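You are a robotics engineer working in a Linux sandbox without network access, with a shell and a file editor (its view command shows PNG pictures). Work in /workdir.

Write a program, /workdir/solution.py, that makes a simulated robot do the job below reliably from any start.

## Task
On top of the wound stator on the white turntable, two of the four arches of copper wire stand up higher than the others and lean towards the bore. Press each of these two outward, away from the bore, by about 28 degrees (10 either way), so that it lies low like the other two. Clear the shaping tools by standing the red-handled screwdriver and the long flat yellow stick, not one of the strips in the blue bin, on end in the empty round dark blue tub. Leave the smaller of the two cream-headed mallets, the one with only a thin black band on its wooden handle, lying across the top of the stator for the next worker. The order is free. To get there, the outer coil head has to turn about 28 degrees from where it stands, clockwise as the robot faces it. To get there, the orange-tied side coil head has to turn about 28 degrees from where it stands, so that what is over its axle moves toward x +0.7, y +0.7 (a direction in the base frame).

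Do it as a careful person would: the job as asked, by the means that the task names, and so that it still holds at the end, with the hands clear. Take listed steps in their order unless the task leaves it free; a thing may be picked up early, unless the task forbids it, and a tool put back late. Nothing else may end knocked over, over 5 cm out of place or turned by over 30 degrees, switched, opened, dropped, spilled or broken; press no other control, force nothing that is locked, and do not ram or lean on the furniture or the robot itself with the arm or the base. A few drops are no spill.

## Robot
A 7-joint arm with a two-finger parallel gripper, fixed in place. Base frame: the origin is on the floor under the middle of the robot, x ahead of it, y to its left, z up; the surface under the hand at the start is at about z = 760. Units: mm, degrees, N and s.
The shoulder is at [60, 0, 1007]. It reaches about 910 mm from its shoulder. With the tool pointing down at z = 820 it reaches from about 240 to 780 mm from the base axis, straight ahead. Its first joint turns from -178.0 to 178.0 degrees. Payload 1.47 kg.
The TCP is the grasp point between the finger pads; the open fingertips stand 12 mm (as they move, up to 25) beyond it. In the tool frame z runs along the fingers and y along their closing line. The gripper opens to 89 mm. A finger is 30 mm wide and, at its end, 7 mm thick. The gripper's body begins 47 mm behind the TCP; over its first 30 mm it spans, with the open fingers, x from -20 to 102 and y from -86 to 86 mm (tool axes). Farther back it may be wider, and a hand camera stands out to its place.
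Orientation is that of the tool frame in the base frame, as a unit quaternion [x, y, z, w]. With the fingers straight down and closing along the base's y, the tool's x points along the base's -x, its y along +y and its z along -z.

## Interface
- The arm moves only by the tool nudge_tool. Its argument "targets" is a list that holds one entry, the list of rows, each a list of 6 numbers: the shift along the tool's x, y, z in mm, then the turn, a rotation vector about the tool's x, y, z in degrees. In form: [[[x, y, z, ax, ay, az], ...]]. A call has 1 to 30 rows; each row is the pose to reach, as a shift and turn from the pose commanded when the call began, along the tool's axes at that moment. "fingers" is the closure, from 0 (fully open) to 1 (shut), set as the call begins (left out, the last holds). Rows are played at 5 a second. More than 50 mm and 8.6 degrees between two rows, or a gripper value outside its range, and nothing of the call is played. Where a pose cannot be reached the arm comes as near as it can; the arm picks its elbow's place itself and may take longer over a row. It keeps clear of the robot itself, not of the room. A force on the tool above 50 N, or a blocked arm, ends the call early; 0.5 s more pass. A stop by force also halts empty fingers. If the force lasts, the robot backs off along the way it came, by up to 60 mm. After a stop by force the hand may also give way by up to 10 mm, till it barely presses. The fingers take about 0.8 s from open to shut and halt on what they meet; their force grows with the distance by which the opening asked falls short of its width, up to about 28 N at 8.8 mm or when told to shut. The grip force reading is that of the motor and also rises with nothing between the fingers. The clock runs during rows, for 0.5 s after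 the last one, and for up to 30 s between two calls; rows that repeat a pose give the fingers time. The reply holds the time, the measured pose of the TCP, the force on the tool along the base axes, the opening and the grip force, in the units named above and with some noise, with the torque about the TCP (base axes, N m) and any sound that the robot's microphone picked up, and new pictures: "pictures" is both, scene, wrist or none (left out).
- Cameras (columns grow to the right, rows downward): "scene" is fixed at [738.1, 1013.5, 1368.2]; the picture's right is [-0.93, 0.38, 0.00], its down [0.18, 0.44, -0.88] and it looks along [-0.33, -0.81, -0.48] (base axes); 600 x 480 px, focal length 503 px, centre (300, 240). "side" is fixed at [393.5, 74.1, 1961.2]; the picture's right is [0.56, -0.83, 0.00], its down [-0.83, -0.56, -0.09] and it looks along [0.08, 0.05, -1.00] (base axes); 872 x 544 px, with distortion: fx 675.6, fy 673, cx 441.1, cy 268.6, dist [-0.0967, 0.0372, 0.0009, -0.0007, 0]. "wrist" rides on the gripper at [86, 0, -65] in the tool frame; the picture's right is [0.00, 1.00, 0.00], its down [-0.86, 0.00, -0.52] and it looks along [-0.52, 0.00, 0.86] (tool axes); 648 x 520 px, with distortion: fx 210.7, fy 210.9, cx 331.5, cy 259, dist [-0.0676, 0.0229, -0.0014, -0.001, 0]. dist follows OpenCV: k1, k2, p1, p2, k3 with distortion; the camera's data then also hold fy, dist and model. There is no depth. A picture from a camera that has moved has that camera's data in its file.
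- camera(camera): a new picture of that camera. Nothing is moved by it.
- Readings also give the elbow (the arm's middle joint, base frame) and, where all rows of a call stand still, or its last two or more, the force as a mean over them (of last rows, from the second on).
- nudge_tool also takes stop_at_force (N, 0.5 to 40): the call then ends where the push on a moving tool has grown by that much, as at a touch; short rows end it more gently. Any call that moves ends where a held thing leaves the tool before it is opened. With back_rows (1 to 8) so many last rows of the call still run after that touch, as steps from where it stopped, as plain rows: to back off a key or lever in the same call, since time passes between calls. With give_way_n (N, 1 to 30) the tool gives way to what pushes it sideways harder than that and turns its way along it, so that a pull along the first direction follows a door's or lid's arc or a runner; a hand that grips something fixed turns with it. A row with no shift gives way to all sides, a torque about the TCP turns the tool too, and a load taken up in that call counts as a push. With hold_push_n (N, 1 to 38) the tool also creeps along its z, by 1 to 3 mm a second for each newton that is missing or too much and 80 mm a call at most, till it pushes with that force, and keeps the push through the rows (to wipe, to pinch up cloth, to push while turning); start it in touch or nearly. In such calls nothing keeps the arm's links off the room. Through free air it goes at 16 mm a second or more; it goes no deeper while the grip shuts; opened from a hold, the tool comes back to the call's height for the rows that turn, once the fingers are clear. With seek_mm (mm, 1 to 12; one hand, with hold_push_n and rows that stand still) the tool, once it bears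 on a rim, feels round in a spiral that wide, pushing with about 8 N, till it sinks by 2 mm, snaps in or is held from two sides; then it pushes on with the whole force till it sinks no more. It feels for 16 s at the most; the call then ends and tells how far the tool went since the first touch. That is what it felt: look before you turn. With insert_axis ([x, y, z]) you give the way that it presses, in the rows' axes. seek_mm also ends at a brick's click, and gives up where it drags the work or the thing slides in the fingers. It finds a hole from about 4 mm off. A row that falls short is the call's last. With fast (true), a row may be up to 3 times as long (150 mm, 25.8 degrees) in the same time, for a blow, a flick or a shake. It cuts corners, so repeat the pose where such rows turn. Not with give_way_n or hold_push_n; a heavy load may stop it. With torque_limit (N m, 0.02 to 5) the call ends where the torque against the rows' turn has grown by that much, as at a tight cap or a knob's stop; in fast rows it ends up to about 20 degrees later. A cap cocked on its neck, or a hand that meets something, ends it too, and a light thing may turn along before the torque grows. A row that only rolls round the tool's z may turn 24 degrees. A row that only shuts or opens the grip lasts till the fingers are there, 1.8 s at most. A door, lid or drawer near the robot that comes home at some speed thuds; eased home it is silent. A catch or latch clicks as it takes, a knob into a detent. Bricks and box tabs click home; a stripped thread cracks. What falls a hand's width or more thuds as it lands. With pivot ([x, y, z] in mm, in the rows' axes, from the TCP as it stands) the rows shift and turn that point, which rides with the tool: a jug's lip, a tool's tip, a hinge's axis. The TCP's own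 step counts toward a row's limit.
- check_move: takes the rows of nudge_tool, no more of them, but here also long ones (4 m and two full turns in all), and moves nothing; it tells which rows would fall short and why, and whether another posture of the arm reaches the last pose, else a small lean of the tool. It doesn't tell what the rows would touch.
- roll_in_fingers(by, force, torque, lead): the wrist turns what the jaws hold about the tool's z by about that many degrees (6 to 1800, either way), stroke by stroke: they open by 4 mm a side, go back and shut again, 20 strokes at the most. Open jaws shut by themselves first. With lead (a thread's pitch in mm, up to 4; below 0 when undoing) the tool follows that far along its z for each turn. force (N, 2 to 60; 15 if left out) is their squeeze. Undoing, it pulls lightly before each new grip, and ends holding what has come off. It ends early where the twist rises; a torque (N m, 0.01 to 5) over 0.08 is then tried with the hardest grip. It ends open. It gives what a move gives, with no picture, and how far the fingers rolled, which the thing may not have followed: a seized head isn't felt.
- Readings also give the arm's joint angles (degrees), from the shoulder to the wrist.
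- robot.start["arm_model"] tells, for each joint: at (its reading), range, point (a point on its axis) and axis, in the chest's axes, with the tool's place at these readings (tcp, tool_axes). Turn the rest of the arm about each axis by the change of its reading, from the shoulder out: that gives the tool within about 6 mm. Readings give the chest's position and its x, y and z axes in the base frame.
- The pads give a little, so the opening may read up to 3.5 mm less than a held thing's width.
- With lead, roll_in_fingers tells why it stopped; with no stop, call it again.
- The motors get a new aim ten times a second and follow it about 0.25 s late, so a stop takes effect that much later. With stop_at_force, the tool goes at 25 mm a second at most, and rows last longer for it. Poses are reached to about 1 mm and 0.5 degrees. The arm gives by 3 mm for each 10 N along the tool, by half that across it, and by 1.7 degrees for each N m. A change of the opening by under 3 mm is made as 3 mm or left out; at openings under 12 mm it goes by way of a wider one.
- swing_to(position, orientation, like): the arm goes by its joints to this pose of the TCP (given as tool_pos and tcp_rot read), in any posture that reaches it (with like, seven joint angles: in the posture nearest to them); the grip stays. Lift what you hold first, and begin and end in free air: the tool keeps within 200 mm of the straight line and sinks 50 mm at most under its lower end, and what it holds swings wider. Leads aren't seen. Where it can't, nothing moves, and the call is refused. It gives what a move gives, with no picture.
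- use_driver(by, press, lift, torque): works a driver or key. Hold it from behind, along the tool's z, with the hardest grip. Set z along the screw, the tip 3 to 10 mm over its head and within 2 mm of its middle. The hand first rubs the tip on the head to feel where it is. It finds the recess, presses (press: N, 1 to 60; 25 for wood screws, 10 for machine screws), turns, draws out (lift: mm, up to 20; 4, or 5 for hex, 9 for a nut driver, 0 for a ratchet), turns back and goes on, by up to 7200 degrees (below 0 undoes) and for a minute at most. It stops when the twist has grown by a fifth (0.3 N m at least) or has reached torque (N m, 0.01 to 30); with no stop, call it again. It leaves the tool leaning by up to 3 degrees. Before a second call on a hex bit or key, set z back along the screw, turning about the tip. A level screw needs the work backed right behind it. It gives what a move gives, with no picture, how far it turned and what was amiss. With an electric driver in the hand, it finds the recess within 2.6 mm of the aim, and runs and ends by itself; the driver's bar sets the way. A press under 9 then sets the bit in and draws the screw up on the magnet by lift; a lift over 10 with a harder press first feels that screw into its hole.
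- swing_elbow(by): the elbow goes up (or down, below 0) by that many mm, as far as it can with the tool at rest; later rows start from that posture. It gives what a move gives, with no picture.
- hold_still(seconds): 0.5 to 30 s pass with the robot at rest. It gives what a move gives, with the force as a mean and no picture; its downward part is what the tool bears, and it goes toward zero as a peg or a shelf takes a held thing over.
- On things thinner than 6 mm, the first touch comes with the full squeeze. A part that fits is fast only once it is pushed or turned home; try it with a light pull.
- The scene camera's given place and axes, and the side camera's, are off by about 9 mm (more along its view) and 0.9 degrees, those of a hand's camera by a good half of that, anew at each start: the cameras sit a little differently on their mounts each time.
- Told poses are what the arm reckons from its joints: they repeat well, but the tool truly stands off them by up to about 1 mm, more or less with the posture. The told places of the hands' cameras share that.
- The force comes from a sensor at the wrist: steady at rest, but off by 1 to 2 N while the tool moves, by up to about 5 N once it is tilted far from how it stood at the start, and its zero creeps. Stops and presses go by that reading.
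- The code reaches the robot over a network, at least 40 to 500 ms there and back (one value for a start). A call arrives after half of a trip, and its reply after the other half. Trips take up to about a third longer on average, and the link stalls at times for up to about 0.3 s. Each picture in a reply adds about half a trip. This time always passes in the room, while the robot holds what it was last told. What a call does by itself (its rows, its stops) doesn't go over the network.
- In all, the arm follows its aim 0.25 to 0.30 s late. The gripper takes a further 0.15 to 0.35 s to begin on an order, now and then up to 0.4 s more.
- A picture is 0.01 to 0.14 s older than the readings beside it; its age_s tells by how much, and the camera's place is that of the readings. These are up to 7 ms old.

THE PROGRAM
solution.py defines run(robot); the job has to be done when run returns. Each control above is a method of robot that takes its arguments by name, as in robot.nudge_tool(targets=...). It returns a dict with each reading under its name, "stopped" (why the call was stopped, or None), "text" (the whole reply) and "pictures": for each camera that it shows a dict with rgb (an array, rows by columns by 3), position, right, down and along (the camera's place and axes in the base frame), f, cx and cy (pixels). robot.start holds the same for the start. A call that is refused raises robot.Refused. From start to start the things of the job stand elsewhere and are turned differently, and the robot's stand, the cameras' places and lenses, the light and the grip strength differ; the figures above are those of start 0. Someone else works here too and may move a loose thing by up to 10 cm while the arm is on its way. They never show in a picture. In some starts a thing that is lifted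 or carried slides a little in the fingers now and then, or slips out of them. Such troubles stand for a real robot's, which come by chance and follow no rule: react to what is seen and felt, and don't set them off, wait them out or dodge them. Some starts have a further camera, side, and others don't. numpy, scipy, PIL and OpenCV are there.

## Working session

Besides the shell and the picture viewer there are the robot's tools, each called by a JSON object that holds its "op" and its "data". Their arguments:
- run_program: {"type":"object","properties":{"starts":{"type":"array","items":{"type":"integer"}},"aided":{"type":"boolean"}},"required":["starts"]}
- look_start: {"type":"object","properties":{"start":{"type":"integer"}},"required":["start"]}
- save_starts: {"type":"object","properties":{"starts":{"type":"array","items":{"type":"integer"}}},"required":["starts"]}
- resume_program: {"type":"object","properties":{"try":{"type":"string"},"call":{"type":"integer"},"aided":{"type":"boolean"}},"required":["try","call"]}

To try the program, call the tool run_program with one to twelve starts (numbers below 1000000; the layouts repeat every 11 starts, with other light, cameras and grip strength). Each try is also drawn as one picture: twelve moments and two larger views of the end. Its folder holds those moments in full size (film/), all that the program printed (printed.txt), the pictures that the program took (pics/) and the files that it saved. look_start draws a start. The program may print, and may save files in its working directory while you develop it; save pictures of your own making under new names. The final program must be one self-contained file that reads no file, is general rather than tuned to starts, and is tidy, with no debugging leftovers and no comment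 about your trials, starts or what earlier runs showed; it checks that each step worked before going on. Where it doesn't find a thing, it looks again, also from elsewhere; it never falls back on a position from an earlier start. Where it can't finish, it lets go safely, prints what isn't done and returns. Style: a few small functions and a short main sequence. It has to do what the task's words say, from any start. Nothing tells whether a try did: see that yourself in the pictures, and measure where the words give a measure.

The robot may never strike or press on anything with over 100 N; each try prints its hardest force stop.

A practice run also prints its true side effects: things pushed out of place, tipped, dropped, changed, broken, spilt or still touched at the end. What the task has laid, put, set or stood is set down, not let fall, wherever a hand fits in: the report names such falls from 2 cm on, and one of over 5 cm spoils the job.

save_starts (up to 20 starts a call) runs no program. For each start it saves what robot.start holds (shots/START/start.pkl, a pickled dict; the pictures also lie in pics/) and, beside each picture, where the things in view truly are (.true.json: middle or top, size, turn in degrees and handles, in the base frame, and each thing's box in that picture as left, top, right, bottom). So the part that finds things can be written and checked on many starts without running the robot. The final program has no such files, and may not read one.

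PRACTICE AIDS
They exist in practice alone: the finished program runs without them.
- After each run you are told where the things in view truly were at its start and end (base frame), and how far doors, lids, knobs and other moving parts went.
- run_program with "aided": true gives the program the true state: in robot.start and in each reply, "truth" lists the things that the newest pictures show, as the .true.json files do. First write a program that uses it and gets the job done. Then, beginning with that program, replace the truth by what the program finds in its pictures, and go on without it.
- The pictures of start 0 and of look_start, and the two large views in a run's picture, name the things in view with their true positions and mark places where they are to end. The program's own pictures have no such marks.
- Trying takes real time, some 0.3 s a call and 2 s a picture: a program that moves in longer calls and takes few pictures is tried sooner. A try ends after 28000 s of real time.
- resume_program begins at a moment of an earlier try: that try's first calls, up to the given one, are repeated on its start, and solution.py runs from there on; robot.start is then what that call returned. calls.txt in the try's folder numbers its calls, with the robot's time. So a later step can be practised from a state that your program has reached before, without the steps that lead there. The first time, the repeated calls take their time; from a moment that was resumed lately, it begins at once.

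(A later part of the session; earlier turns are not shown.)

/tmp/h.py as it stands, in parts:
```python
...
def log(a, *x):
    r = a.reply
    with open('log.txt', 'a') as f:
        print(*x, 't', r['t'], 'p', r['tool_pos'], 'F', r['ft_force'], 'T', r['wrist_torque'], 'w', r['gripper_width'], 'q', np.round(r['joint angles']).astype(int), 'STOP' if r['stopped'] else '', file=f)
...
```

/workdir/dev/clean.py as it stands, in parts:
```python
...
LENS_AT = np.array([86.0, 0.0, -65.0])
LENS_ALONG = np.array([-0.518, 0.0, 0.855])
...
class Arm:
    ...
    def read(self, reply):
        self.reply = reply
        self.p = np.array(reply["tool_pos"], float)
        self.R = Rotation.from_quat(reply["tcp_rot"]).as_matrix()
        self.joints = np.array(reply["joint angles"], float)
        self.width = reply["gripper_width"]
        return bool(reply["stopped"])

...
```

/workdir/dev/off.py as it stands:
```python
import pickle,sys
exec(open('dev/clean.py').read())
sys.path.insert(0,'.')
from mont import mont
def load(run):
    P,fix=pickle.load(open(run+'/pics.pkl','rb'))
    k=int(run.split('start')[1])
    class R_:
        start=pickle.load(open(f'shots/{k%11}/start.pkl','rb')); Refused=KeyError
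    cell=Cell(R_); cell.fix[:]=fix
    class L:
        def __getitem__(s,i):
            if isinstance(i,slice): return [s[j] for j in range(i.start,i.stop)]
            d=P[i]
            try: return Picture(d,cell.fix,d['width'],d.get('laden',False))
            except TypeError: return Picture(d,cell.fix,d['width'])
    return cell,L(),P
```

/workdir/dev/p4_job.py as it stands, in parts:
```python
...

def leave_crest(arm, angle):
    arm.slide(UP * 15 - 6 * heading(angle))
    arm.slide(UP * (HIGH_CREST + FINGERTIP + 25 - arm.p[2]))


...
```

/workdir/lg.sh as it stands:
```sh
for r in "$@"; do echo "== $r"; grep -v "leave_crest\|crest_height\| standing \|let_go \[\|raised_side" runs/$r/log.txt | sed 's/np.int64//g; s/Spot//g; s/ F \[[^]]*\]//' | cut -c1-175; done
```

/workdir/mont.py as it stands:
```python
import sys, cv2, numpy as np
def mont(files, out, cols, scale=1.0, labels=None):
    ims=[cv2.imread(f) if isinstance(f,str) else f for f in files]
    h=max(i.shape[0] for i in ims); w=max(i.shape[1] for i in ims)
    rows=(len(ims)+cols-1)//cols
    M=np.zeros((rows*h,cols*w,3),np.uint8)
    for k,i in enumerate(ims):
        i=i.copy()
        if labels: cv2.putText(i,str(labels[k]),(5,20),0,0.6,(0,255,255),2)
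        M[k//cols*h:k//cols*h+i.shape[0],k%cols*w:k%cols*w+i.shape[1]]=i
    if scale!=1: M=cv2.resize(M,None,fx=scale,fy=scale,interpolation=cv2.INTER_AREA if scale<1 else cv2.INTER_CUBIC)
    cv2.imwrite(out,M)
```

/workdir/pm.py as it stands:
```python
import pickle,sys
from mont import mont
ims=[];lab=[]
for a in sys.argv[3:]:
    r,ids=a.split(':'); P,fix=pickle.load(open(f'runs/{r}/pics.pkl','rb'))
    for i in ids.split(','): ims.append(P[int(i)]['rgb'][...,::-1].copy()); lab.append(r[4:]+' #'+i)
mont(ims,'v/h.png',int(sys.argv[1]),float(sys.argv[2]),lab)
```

```bash
cd /workdir; for r in 7 8 9; do echo == $r; grep -a "!!\|swing off\|stop:" runs/014_start$r/log.txt | sed 's/np.int64//g; s/ F \[[^]]*\]//; s/Refused(.*/REF/; s/\.[0-9]\([],]\)/\1/g' | cut -c1-170 | awk '{k=$0; sub(/^[0-9.]* /,"",k); if(!(k in s)){s[k]=1; print}}' | head -22; done
```

```text
== 7
33.2 !! press_coil_heads [] Trouble('a place cannot be looked at') | p [417, 92, 1075] w 88.9
57.6 !! press_coil_heads [] Trouble('a place cannot be looked at') | p [417, 91, 1075] w 88.9
138.5 !! pick_up [ screwdriver Grasp((68, 1, (0)) [49, -9, 0, 163, 0, 26, 119])] Trouble('there is no clear way') | p [260, 259, 1059] w 28.1
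138.5 !! stand_tool [ screwdriver] Trouble('there is no clear way') | p [260, 259, 1059] w 28.1
165.6 !! pick_up [ screwdriver Grasp((68, 1, (-10)) [47, -11, 0, 166, 24, 23, 95])] Trouble('there is no clear way') | p [259, 257, 1059] w 27.7
165.6 !! stand_tool [ screwdriver] Trouble('there is no clear way') | p [259, 257, 1059] w 27.7
== 8
18.7 !! swing Pose([347, -179, 1160] g31 az-27 camz0.5) [-34, -50, 0, 136, 3, 62, -7] from [6, -41, 0, 126, -4, 65, 9] REF
20.5 !! swing Pose([347, -179, 1210] g37 az-28 camz0.6) [-34, -51, 0, 132, 3, 62, -7] from [6, -42, 0, 121, -4, 65, 9] REF
22.2 !! swing Pose([347, -179, 1260] g42 az-29 camz0.7) [-34, -51, 0, 126, 3, 62, -7] from [6, -41, 0, 109, -4, 65, 9] REF
24.2 !! swing Pose([347, -179, 1310] g47 az-29 camz0.7) [-34, -50, 0, 120, 3, 62, -7] from [5, -32, 0, 86, -3, 66, 9] REF
26.7 !! swing Pose([347, -179, 1360] g52 az-30 camz0.8) [-34, -48, 0, 113, 3, 62, -7] from [5, -8, 1, 38, -3, 66, 9] REF
29.9 !! swing Pose([347, -179, 1410] g56 az-30 camz0.8) [-34, -45, 0, 106, 3, 62, -7] from [-13, -15, 0, 48, -0, 64, 1] REF
32.9 !! swing Pose([347, -179, 1460] g61 az-30 camz0.9) [-34, -42, 0, 98, 3, 62, -7] from [-15, -8, -4, 36, -1, 63, -2] REF
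32.9 !! press_coil_heads [] Trouble('there is no clear way') | p [377, -133, 1717] w 88.8
42.1 !! swing Pose([347, -179, 1160] g31 az-27 camz0.5) [-34, -50, 0, 136, 3, 62, -7] from [-23, -43, -2, 101, 0, 62, -4] REF
43.8 !! swing Pose([347, -179, 1210] g37 az-28 camz0.6) [-34, -51, 0, 132, 3, 62, -7] from [-23, -39, -2, 93, -0, 62, -4] REF
45.7 !! swing Pose([347, -179, 1260] g42 az-29 camz0.7) [-34, -51, 0, 126, 3, 62, -7] from [-22, -29, -2, 73, -0, 63, -4] REF
50.8 !! swing Pose([347, -179, 1310] g47 az-29 camz0.7) [-34, -50, 0, 120, 3, 62, -7] from [-26, -36, -2, 87, -0, 62, -5] REF
53.3 !! swing Pose([347, -179, 1360] g52 az-30 camz0.8) [-34, -48, 0, 113, 3, 62, -7] from [-25, -8, -3, 34, -0, 63, -5] REF
56.2 !! swing Pose([347, -179, 1410] g56 az-30 camz0.8) [-34, -45, 0, 106, 3, 62, -7] from [-25, -15, -3, 47, -1, 62, -5] REF
59.3 !! swing Pose([347, -179, 1460] g61 az-30 camz0.9) [-34, -42, 0, 98, 3, 62, -7] from [-25, -6, -4, 31, -0, 64, -6] REF
59.3 !! press_coil_heads [] Trouble('there is no clear way') | p [349, -176, 1726] w 88.8
66.2 !! swing Pose([348, -178, 1443] g59 az-28 camz0.9) [-28, -42, -2, 100, 1, 63, -6] from [-25, -6, -4, 31, -0, 64, -6] REF
70.4 !! swing Pose([347, -179, 1210] g37 az-28 camz0.6) [-34, -51, 0, 132, 3, 62, -7] from [-27, -39, -2, 92, 1, 63, -6] REF
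72.3 !! swing Pose([347, -179, 1260] g42 az-29 camz0.7) [-34, -51, 0, 126, 3, 62, -7] from [-26, -28, -3, 71, 0, 64, -6] REF
76.7 !! swing Pose([347, -179, 1310] g47 az-29 camz0.7) [-34, -50, 0, 120, 3, 62, -7] from [-29, -36, -1, 87, 1, 62, -6] REF
79.2 !! swing Pose([347, -179, 1360] g52 az-30 camz0.8) [-34, -48, 0, 113, 3, 62, -7] from [-28, -8, -3, 34, 0, 62, -5] REF
82.2 !! swing Pose([347, -179, 1410] g56 az-30 camz0.8) [-34, -45, 0, 106, 3, 62, -7] from [-27, -15, -2, 47, 0, 62, -6] REF
== 9
141.2 !! press_coil_heads [] Trouble('a coil head still stands high') | p [557, -300, 1041] w 0.0
184.3 !! crest_height [ -91.9 50] Trouble('no coil head is felt') | p [506, -346, 988] w 0.0
184.3 !! press_coil_heads [] Trouble('no coil head is felt') | p [506, -346, 988] w 0.0
430.1 !! carry_over_tub [ stick foot72.5 Pose([762, -71, 789] g20 az50 camz0.3)] Trouble('there is no clear way') | p [604, -28, 1005] w 18.7
430.1 !! stand_tool [ stick] Trouble('there is no clear way') | p [604, -28, 1005] w 18.7
497.9 !! carry_over_tub [ stick foot72.5 Pose([760, -69, 789] g20 az48 camz0.3)] Trouble('there is no clear way') | p [604, -28, 1004] w 18.7
497.9 !! stand_tool [ stick] Trouble('there is no clear way') | p [604, -28, 1004] w 18.7
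571.4 !! carry_over_tub [ stick foot72.5 Pose([758, -68, 789] g20 az47 camz0.3)] Trouble('there is no clear way') | p [604, -29, 1004] w 18.7
571.4 !! stand_tool [ stick] Trouble('there is no clear way') | p [604, -29, 1004] w 18.7
644.1 !! carry_over_tub [ stick foot72.5 Pose([758, -67, 789] g20 az46 camz0.3)] Trouble('there is no clear way') | p [604, -29, 1005] w 18.7
644.1 !! stand_tool [ stick] Trouble('there is no clear way') | p [604, -29, 1005] w 18.7
750.1 !! mallet_on_stator [] SystemError('watchdog') | p [521, -254, 1160] w 88.4
750.1 !! lay_mallet [] SystemError('watchdog') | p [521, -254, 1160] w 88.4
```

```bash
cd /workdir && sh lg.sh 014_start3 | grep -v "tools_in\|tub \[\|back_off\|mallet" | cut -c1-165 | tail -24
```

```text
235.9 spot_in [[#36 #37 #38] screwdriver [593.2, 67.2, 771.3] 130] -> ([593.4, 67.3, 773.2] yaw -119 sl -2.2 s 0.94) 
235.9 !! plan_standing [ screwdriver] Trouble('the hand has no room to take the red screwdriver to the tub') | p [587.3, 21.5, 1060.2] w 88.8
235.9 !! stand_tool [ screwdriver] Trouble('the hand has no room to take the red screwdriver to the tub') | p [587.3, 21.5, 1060.2] w 88.8
240.3   after letting go #39
262.2 spot_in [[#43 #44 #45] stick [797.5, 37.5, 767.0] 130] -> ([795.5, 37.0, 767.7] yaw 50 sl 4.3 s 0.94) 
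262.2 plan_standing [ stick] -> [foot72.5 Grasp((-40, -1, np.float64(0.0)) [1, 64, 0, 48, 0, 68, 131])] 
271.9   glance [#46] ([791.7, 37.7, 767.7] yaw 52 sl 4.3 s 0.41) off 3.9
277.5 land [ 785.0 4] -> None | p [770.0, 6.3, 783.6] w 40.8
283.9 pick_up [ stick Grasp((-40, -1, np.float64(0.0)) [1, 64, 0, 48, 0, 68, 131])] -> Pose([770, 6, 786] g0 az-65 camz0.0) | p [769.6, 6.1, 850.2] w 18.8
289.1   glance [#47] ([629.5, -49.9, 845.0] yaw 0 sl 0.0 s 0.81) off 0.3
307.1 land [ 871.1 12] -> None | p [599.1, 2.0, 867.1] w 18.8
312.2   before letting go #48 [30.3, 45.3, -0.9, 113.8, -94.7, 100.9, 158.6] room 19
315.4   after letting go #49
330.6 stand_tool [ stick] -> None | p [614.9, -94.0, 1059.8] w 88.8
342.5 spot_in [[#53 #54 #55] stator [507.2, -228.3, 968.0] 130] -> ([509.3, -230.0, 968.0] yaw 0 sl 0.0 s 0.84) 
365.3   glance [#59] ([394.2, -402.2, 780.6] yaw 161 sl -6.3 s 0.78) off 5.3
370.9 land [ 787.6 4] -> None | p [430.0, -417.6, 785.7] w 47.2
377.4 lying_pose [ Pose([430, -417, 788] g12 az-19 camz-0.2)] -> Pose([517, -224, 990] g9 az36 camz-0.2) 
382.1   glance [#60] ([508.5, -228.2, 968.0] yaw 0 sl 0.0 s 0.61) off 1.9
389.5 land [ 989.6 18] -> None | p [517.1, -224.3, 997.0] w 25.2
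390.4   before letting go #61 [-33.5, 3.6, 4.1, 108.9, 8.8, 64.0, 110.1] room -2
393.6   after letting go #62
406.1 spot_in [[#63 #64 #65] stator [509.3, -230.0, 968.0] 130] -> ([509.0, -229.9, 968.0] yaw 0 sl 0.0 s 0.73) 
406.1 cpu 51 fix [ 2.7 -2.8 13.7 -0.3 -0.3 -0. ]
```

```bash
cd /workdir && ls shots/8/pics runs/014_start8/film; python -c "
from mont import mont
import glob
f=sorted(glob.glob('shots/8/pics/*scene.png'))+sorted(glob.glob('shots/8/pics/*side.png'))+sorted(glob.glob('runs/014_start8/film/*'))[1:3]
mont(f,'v/h.png',2,0.9)"; cat runs/014_start8/calls.txt | sed -n 5,16p
```

```text
runs/014_start8/film:
00_0s.png
01_22s.png
02_48s.png
03_85s.png
04_112s.png
05_149s.png
06_192s.png
07_239s.png
08_300s.png
09_419s.png
10_518s.png
11_617s.png

shots/8/pics:
000_scene.json
000_scene.png
000_scene.true.json
000_side.json
000_side.png
000_side.true.json
000_wrist.json
000_wrist.png
000_wrist.true.json
5 8.9 s nudge_tool
6 11.3 s swing_to
7 12.5 s nudge_tool
8 16.6 s nudge_tool
9 18.7 s swing_to
10 20.5 s swing_to
11 22.2 s swing_to
12 24.2 s swing_to
13 26.7 s swing_to
14 28.2 s swing_to
15 29.9 s swing_to
16 31.4 s swing_to
```

View /workdir/v/h.png

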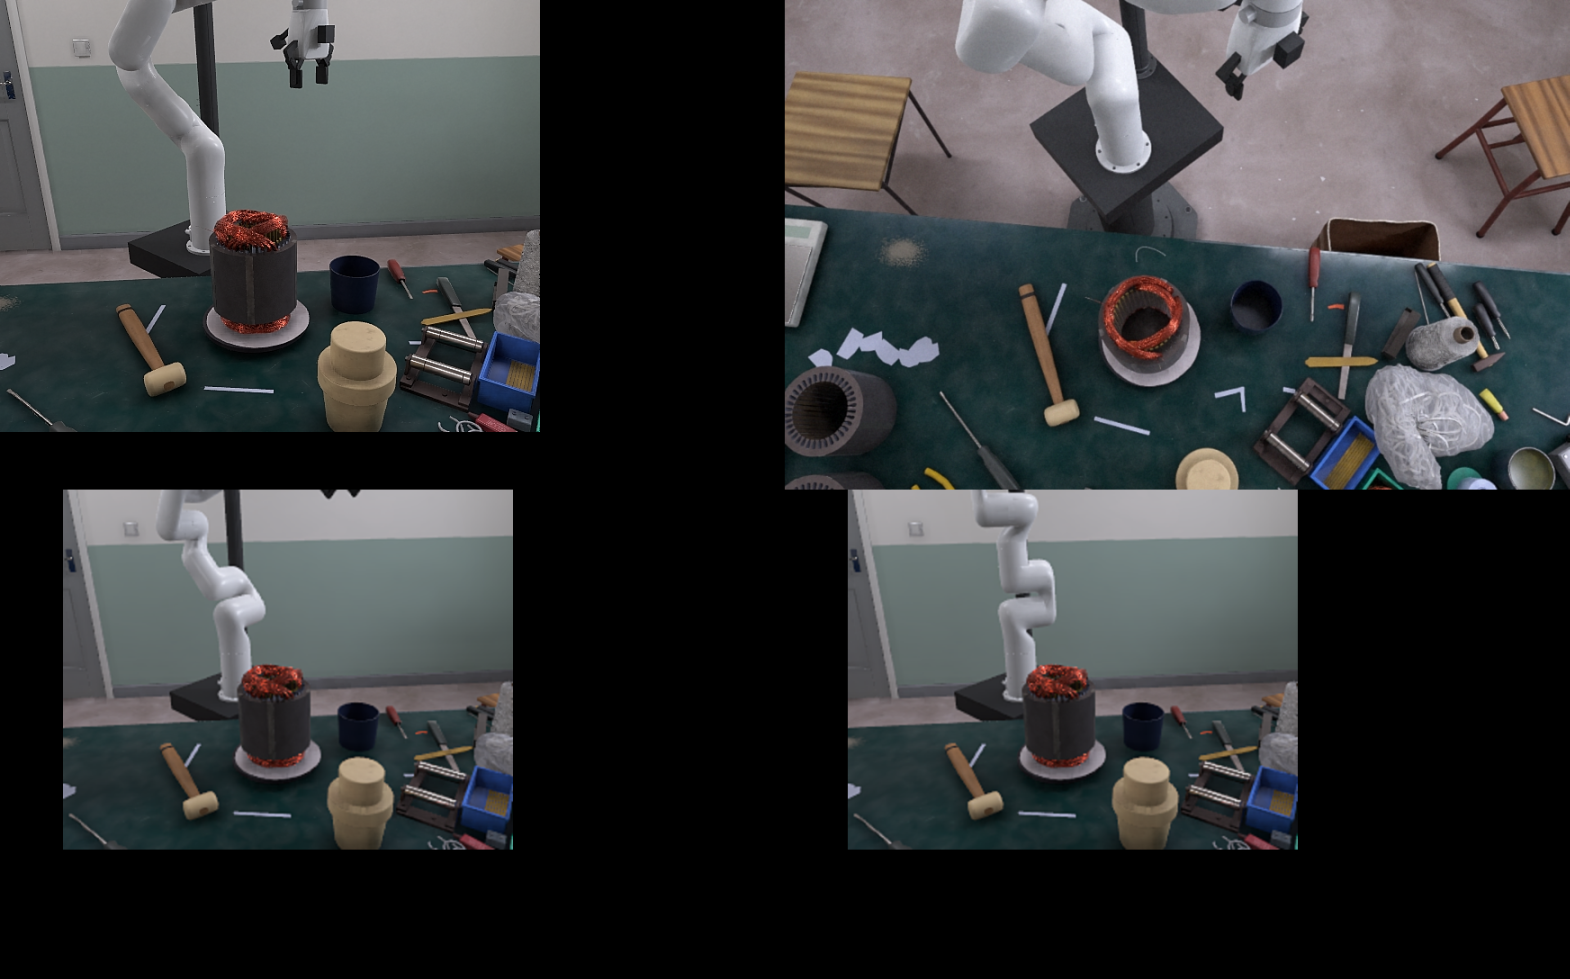

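```bash
cd /workdir && for r in 014_start9 014_start3 014_start6 014_start10 013_start0 013_start4; do echo == $r; grep -a "crest\|raised_side" runs/$r/log.txt | sed 's/ F \[.*//; s/\[\[.*\]\.\.\[[^]]*\]//; s/crest_height/H/; s/leave_crest/L/; s/ | p .*//' | grep -v " L " | tr '\n' ';'; echo; done; grep -ac "!! swing" runs/01[34]*/log.txt | tr '\n' ' '; python pm.py 4 0.75 014_start3:46,47,48,49
```

```text
== 014_start9
52.3 raised_side  [505.4, -297.9, 968.0]] -> -40.9 ;75.8 H [ 88.1 58] -> 999.3;85.6 H [ -91.9 50] -> 1013.1;112.5 H [ -1.9 44] -> 1015.4;138.1 H [ -1.9 58 -1.9] -> 1004.8;171.9 H [ 88.1 58] -> 999.4;184.3 !! H [ -91.9 50] Trouble('no coil head is felt');214.7 H [ 88.1 58] -> 999.2;225.3 H [ -91.9 50] -> 998.5;236.7 H [ -1.9 44] -> 1004.7;260.4 H [ -1.9 58 -1.9] -> 998.8;271.8 H [ -91.9 58 -1.9] -> 996.1;
== 014_start3
44.5 raised_side  [507.2, -228.3, 968.0]] -> -47.4 ;66.9 H [ 81.6 58] -> 999.5;75.5 H [ -98.4 50] -> 1013.0;98.5 H [ -8.4 44] -> 1015.0;120.3 H [ -8.4 58 -8.4] -> 1003.8;129.8 H [ -98.4 58 -8.4] -> 998.0;
== 014_start6
44.9 raised_side  [366.1, -440.1, 968.0]] -> -36.0 ;66.2 H [ 93.0 58] -> 999.8;74.3 H [ -87.0 50] -> 1013.9;96.6 H [ 3.0 44] -> 1016.1;118.4 H [ 3.0 58 3.0] -> 1003.7;128.1 H [ -87.0 58 3.0] -> 996.9;
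== 014_start10
39.7 raised_side  [519.0, 147.4, 968.0]] -> 6.3 ;60.4 H [ 135.3 58] -> 1000.1;68.2 H [ -44.7 50] -> 1014.1;89.7 H [ 45.3 44] -> 1016.1;111.1 H [ 45.3 58 45.3] -> 1001.3;121.4 H [ -44.7 58 45.3] -> 993.7;
== 013_start0
37.6 raised_side  [519.5, 95.9, 968.0]] -> -4.1 ;58.0 H [ 124.9 58] -> 1000.2;66.3 H [ -55.1 50] -> 1013.7;88.2 H [ 34.9 44] -> 1015.8;109.1 H [ 34.9 58 34.9] -> 1003.4;118.3 H [ -55.1 58 34.9] -> 996.8;
== 013_start4
42.2 raised_side  [435.8, -369.0, 968.0]] -> -41.8 ;63.0 H [ 87.2 58] -> 1000.1;71.5 H [ -92.8 50] -> 1014.1;93.3 H [ -2.8 44] -> 1016.3;114.2 H [ -2.8 58 -2.8] -> 1003.7;123.7 H [ -92.8 58 -2.8] -> 994.1;
runs/013_start0/log.txt:0 runs/013_start2/log.txt:0 runs/013_start4/log.txt:0 runs/014_start1/log.txt:0 runs/014_start10/log.txt:2 runs/014_start3/log.txt:0 runs/014_start5/log.txt:0 runs/014_start6/log.txt:0 runs/014_start7/log.txt:0 runs/014_start8/log.txt:56 runs/014_start9/log.txt:0 
```

View /workdir/v/h.png

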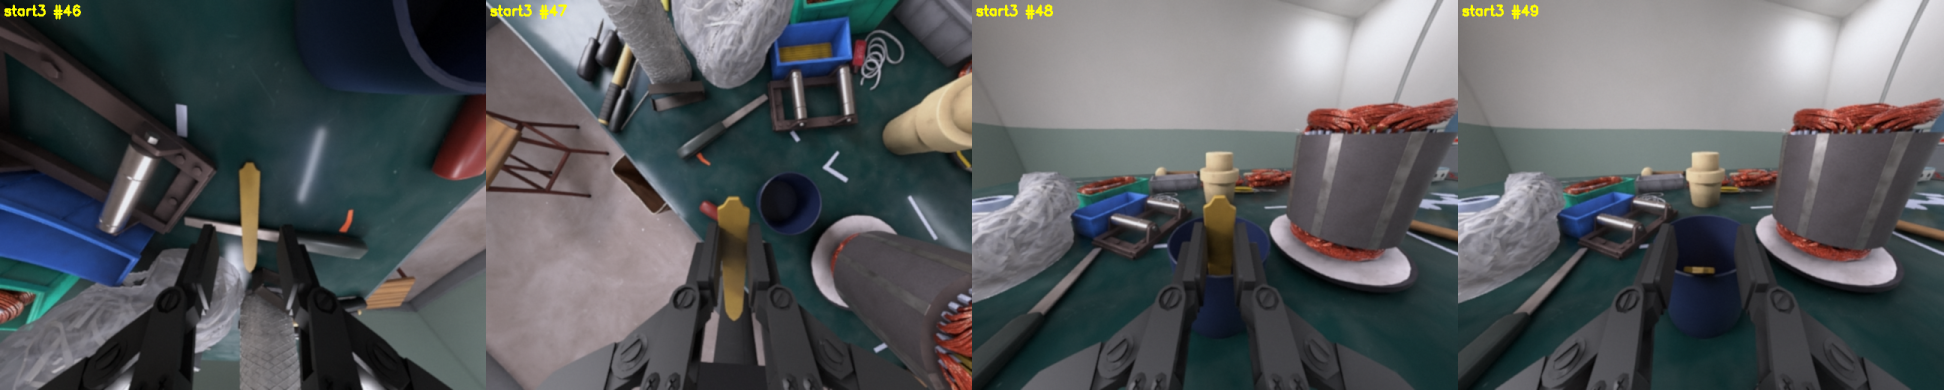

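```bash
cd /workdir && cat > dev/t_hand.py <<'E'
exec(open('dev/off.py').read())
import re
for run in sys.argv[1:]:
    cell,L,P=load('runs/'+run); log=open(f'runs/{run}/log.txt').read()
    for m in re.finditer(r'carry_over_tub \[ (\w+) .*?-> \[Pose\(\[(.*?)\] (g\d+ \S+ \S+)\) \[(.*?)\].*?\n.*?land \[ (\S+).*?p \[(.*?)\].*?\n(?:.*glance.*\n)?.*before letting go #(\d+)',log):
        name,n=m[1],int(m[7]); tw=np.array(eval(m[4])); out=[]
        for k in (n-1,n,n+1):
            T={t['name']:t for t in P[k]['truth']}; t=[v for kk,v in T.items() if kk.startswith('yellow slot' if name=='stick' else 'red screw')][0]
            pic=L[k]; cam=pic.told; Rc=np.column_stack([[0,1,0],[-0.855,0,-0.518],LENS_ALONG]); R=cam.R@Rc.T; p=cam.p-R@LENS_AT
            mid=np.array(t['middle']); tub=np.array(T['dark blue tub']['middle'])
            out.append((R.T@(mid-p)).round().tolist())
            if k>=n: out.append(f"rad {(mid-tub)@tw:.0f} z {mid[2]:.0f}")
        print(run,name[:5],m[3],'dz',round(eval(m[6])[2]-float(m[5]),1),*out)
E
python dev/t_hand.py 013_start0 013_start2 013_start4 014_start3 014_start6 014_start7 014_start8 014_start9 014_start10; python -c "
import pickle
P,f=pickle.load(open('runs/014_start3/pics.pkl','rb'))
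print([t for t in P[48]['truth'] if 'stick' in t['name']])"; grep -a "cpu" runs/01[34]*/log.txt
```

```text
[{'name': 'yellow slot stick', 'centre': [609.0, -16.0, 836.0], 'size': [145.0, 19.0, 3.0], 'yaw': 119.0, 'tilt': 100, 'foot_top_z': [764.0, 907.0]}]
runs/013_start0/log.txt:467.3 cpu 54 fix [ 4.4  4.9 -1.  -0.3 -0.1  0.2]
runs/013_start2/log.txt:381.1 cpu 42 fix [-0.4  4.4  1.2 -0.4 -0.5  0.2]
runs/013_start4/log.txt:384.7 cpu 47 fix [-4.8  4.9 -2.6  0.1 -0.3  0.1]
runs/014_start1/log.txt:41.2 cpu 11 fix [ 0.7 -2.5  0.9 -0.2 -0.8 -0. ]
runs/014_start10/log.txt:371.4 cpu 42 fix [ 0.1 -1.9  0.6  0.2  0.1  0.1]
runs/014_start3/log.txt:406.1 cpu 51 fix [ 2.7 -2.8 13.7 -0.3 -0.3 -0. ]
runs/014_start5/log.txt:46.3 cpu 10 fix [-0.2  3.8  1.   0.2 -0.1 -0.1]
runs/014_start6/log.txt:424.6 cpu 47 fix [-4.3  2.4 -5.7  0.6  0.7  0.4]
runs/014_start7/log.txt:400.6 cpu 41 fix [ 4.8  5.2  3.   0.2 -0.1  0. ]
runs/014_start8/log.txt:616.6 cpu 40 fix [ 1.2 12.1 -0.9 -0.   0.8  0.4]
runs/014_start9/log.txt:750.1 cpu 55 fix [ 1.2  1.5  5.9 -0.5  0.4  0.3]Traceback (most recent call last):
  File "/workdir/dev/t_hand.py", line 10, in <module>
    mid=np.array(t['middle']); tub=np.array(T['dark blue tub']['middle'])
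                 ~^^^^^^^^^^
KeyError: 'middle'
```

```bash
cd /workdir && sed -i "s/\['middle'\]/['centre']/g; s/z {mid\[2\]:.0f}/z {mid[2]:.0f} tilt {t.get('tilt')}/" dev/t_hand.py && python dev/t_hand.py 013_start0 013_start2 013_start4 014_start3 014_start6 014_start7 014_start8 014_start9 014_start10
```

```text
013_start0 screw g72 az30 camz-0.9 dz 0.6 [30.0, -1.0, 35.0] [31.0, 1.0, 34.0] rad 28 z 842 tilt 91 [32.0, 1.0, 36.0] rad 29 z 841 tilt 90
013_start0 stick g95 az-15 camz1.0 dz 2.1 [-42.0, -1.0, 27.0] [-42.0, 1.0, 25.0] rad 42 z 836 tilt 99 [-43.0, 6.0, 23.0] rad 44 z 835 tilt 101
013_start2 screw g95 az-15 camz1.0 dz 0.9 [-35.0, -1.0, 17.0] [-34.0, -0.0, 16.0] rad 27 z 842 tilt 93 [-35.0, -0.0, 20.0] rad 24 z 841 tilt 90
013_start2 stick g93 az15 camz-1.0 dz 0.2 [38.0, -1.0, 25.0] [39.0, -0.0, 26.0] rad 44 z 836 tilt 97 [39.0, -0.0, 26.0] rad 44 z 836 tilt 97
013_start4 screw g93 az-75 camz1.0 dz 0.3 [-35.0, 0.0, 17.0] [-34.0, -0.0, 17.0] rad 29 z 842 tilt 91 [-35.0, 0.0, 19.0] rad 28 z 841 tilt 90
013_start4 stick g105 az-90 camz1.0 dz -0.6 [-40.0, -1.0, 17.0] [-39.0, -0.0, 16.0] rad 42 z 836 tilt 99 [-39.0, -0.0, 16.0] rad 42 z 836 tilt 100
014_start3 stick g102 az-60 camz1.0 dz -4.0 [-39.0, 1.0, 18.0] [-37.0, 0.0, 20.0] rad 40 z 836 tilt 100 [-63.0, -0.0, 42.0] rad 12 z 815 tilt 136
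014_start6 screw g91 az15 camz1.0 dz -0.5 [-33.0, 0.0, 17.0] [-33.0, -0.0, 17.0] rad 26 z 842 tilt 89 [-34.0, -1.0, 16.0] rad 27 z 841 tilt 90
014_start6 stick g101 az-90 camz1.0 dz -1.3 [-39.0, 0.0, 16.0] [-40.0, 1.0, 17.0] rad 37 z 836 tilt 95 [-40.0, 1.0, 13.0] rad 41 z 835 tilt 101
014_start7 screw g84 az30 camz-1.0 dz 1.3 [33.0, -0.0, 26.0] [31.0, -0.0, 27.0] rad 28 z 842 tilt 92 [32.0, -1.0, 29.0] rad 28 z 841 tilt 90
014_start7 stick g84 az-0 camz-1.0 dz 0.6 [38.0, 0.0, 35.0] [37.0, 0.0, 36.0] rad 39 z 836 tilt 98 [39.0, 0.0, 33.0] rad 42 z 835 tilt 102
014_start8 screw g93 az-45 camz1.0 dz -4.0 [-29.0, 1.0, 16.0] [-29.0, -1.0, 17.0] rad 24 z 842 tilt 90 [-30.0, -0.0, 18.0] rad 23 z 841 tilt 90
014_start9 screw g95 az-45 camz1.0 dz 0.2 [-33.0, -0.0, 17.0] [-33.0, -1.0, 18.0] rad 30 z 842 tilt 93 [-35.0, -1.0, 21.0] rad 28 z 841 tilt 90
014_start10 screw g85 az15 camz1.0 dz -0.3 [-33.0, 0.0, 25.0] [-32.0, -0.0, 26.0] rad 29 z 842 tilt 92 [-33.0, 1.0, 29.0] rad 32 z 841 tilt 90
014_start10 stick g103 az-15 camz1.0 dz 0.0 [-39.0, 1.0, 17.0] [-40.0, 0.0, 17.0] rad 44 z 836 tilt 97 [-40.0, 0.0, 18.0] rad 43 z 836 tilt 100
```

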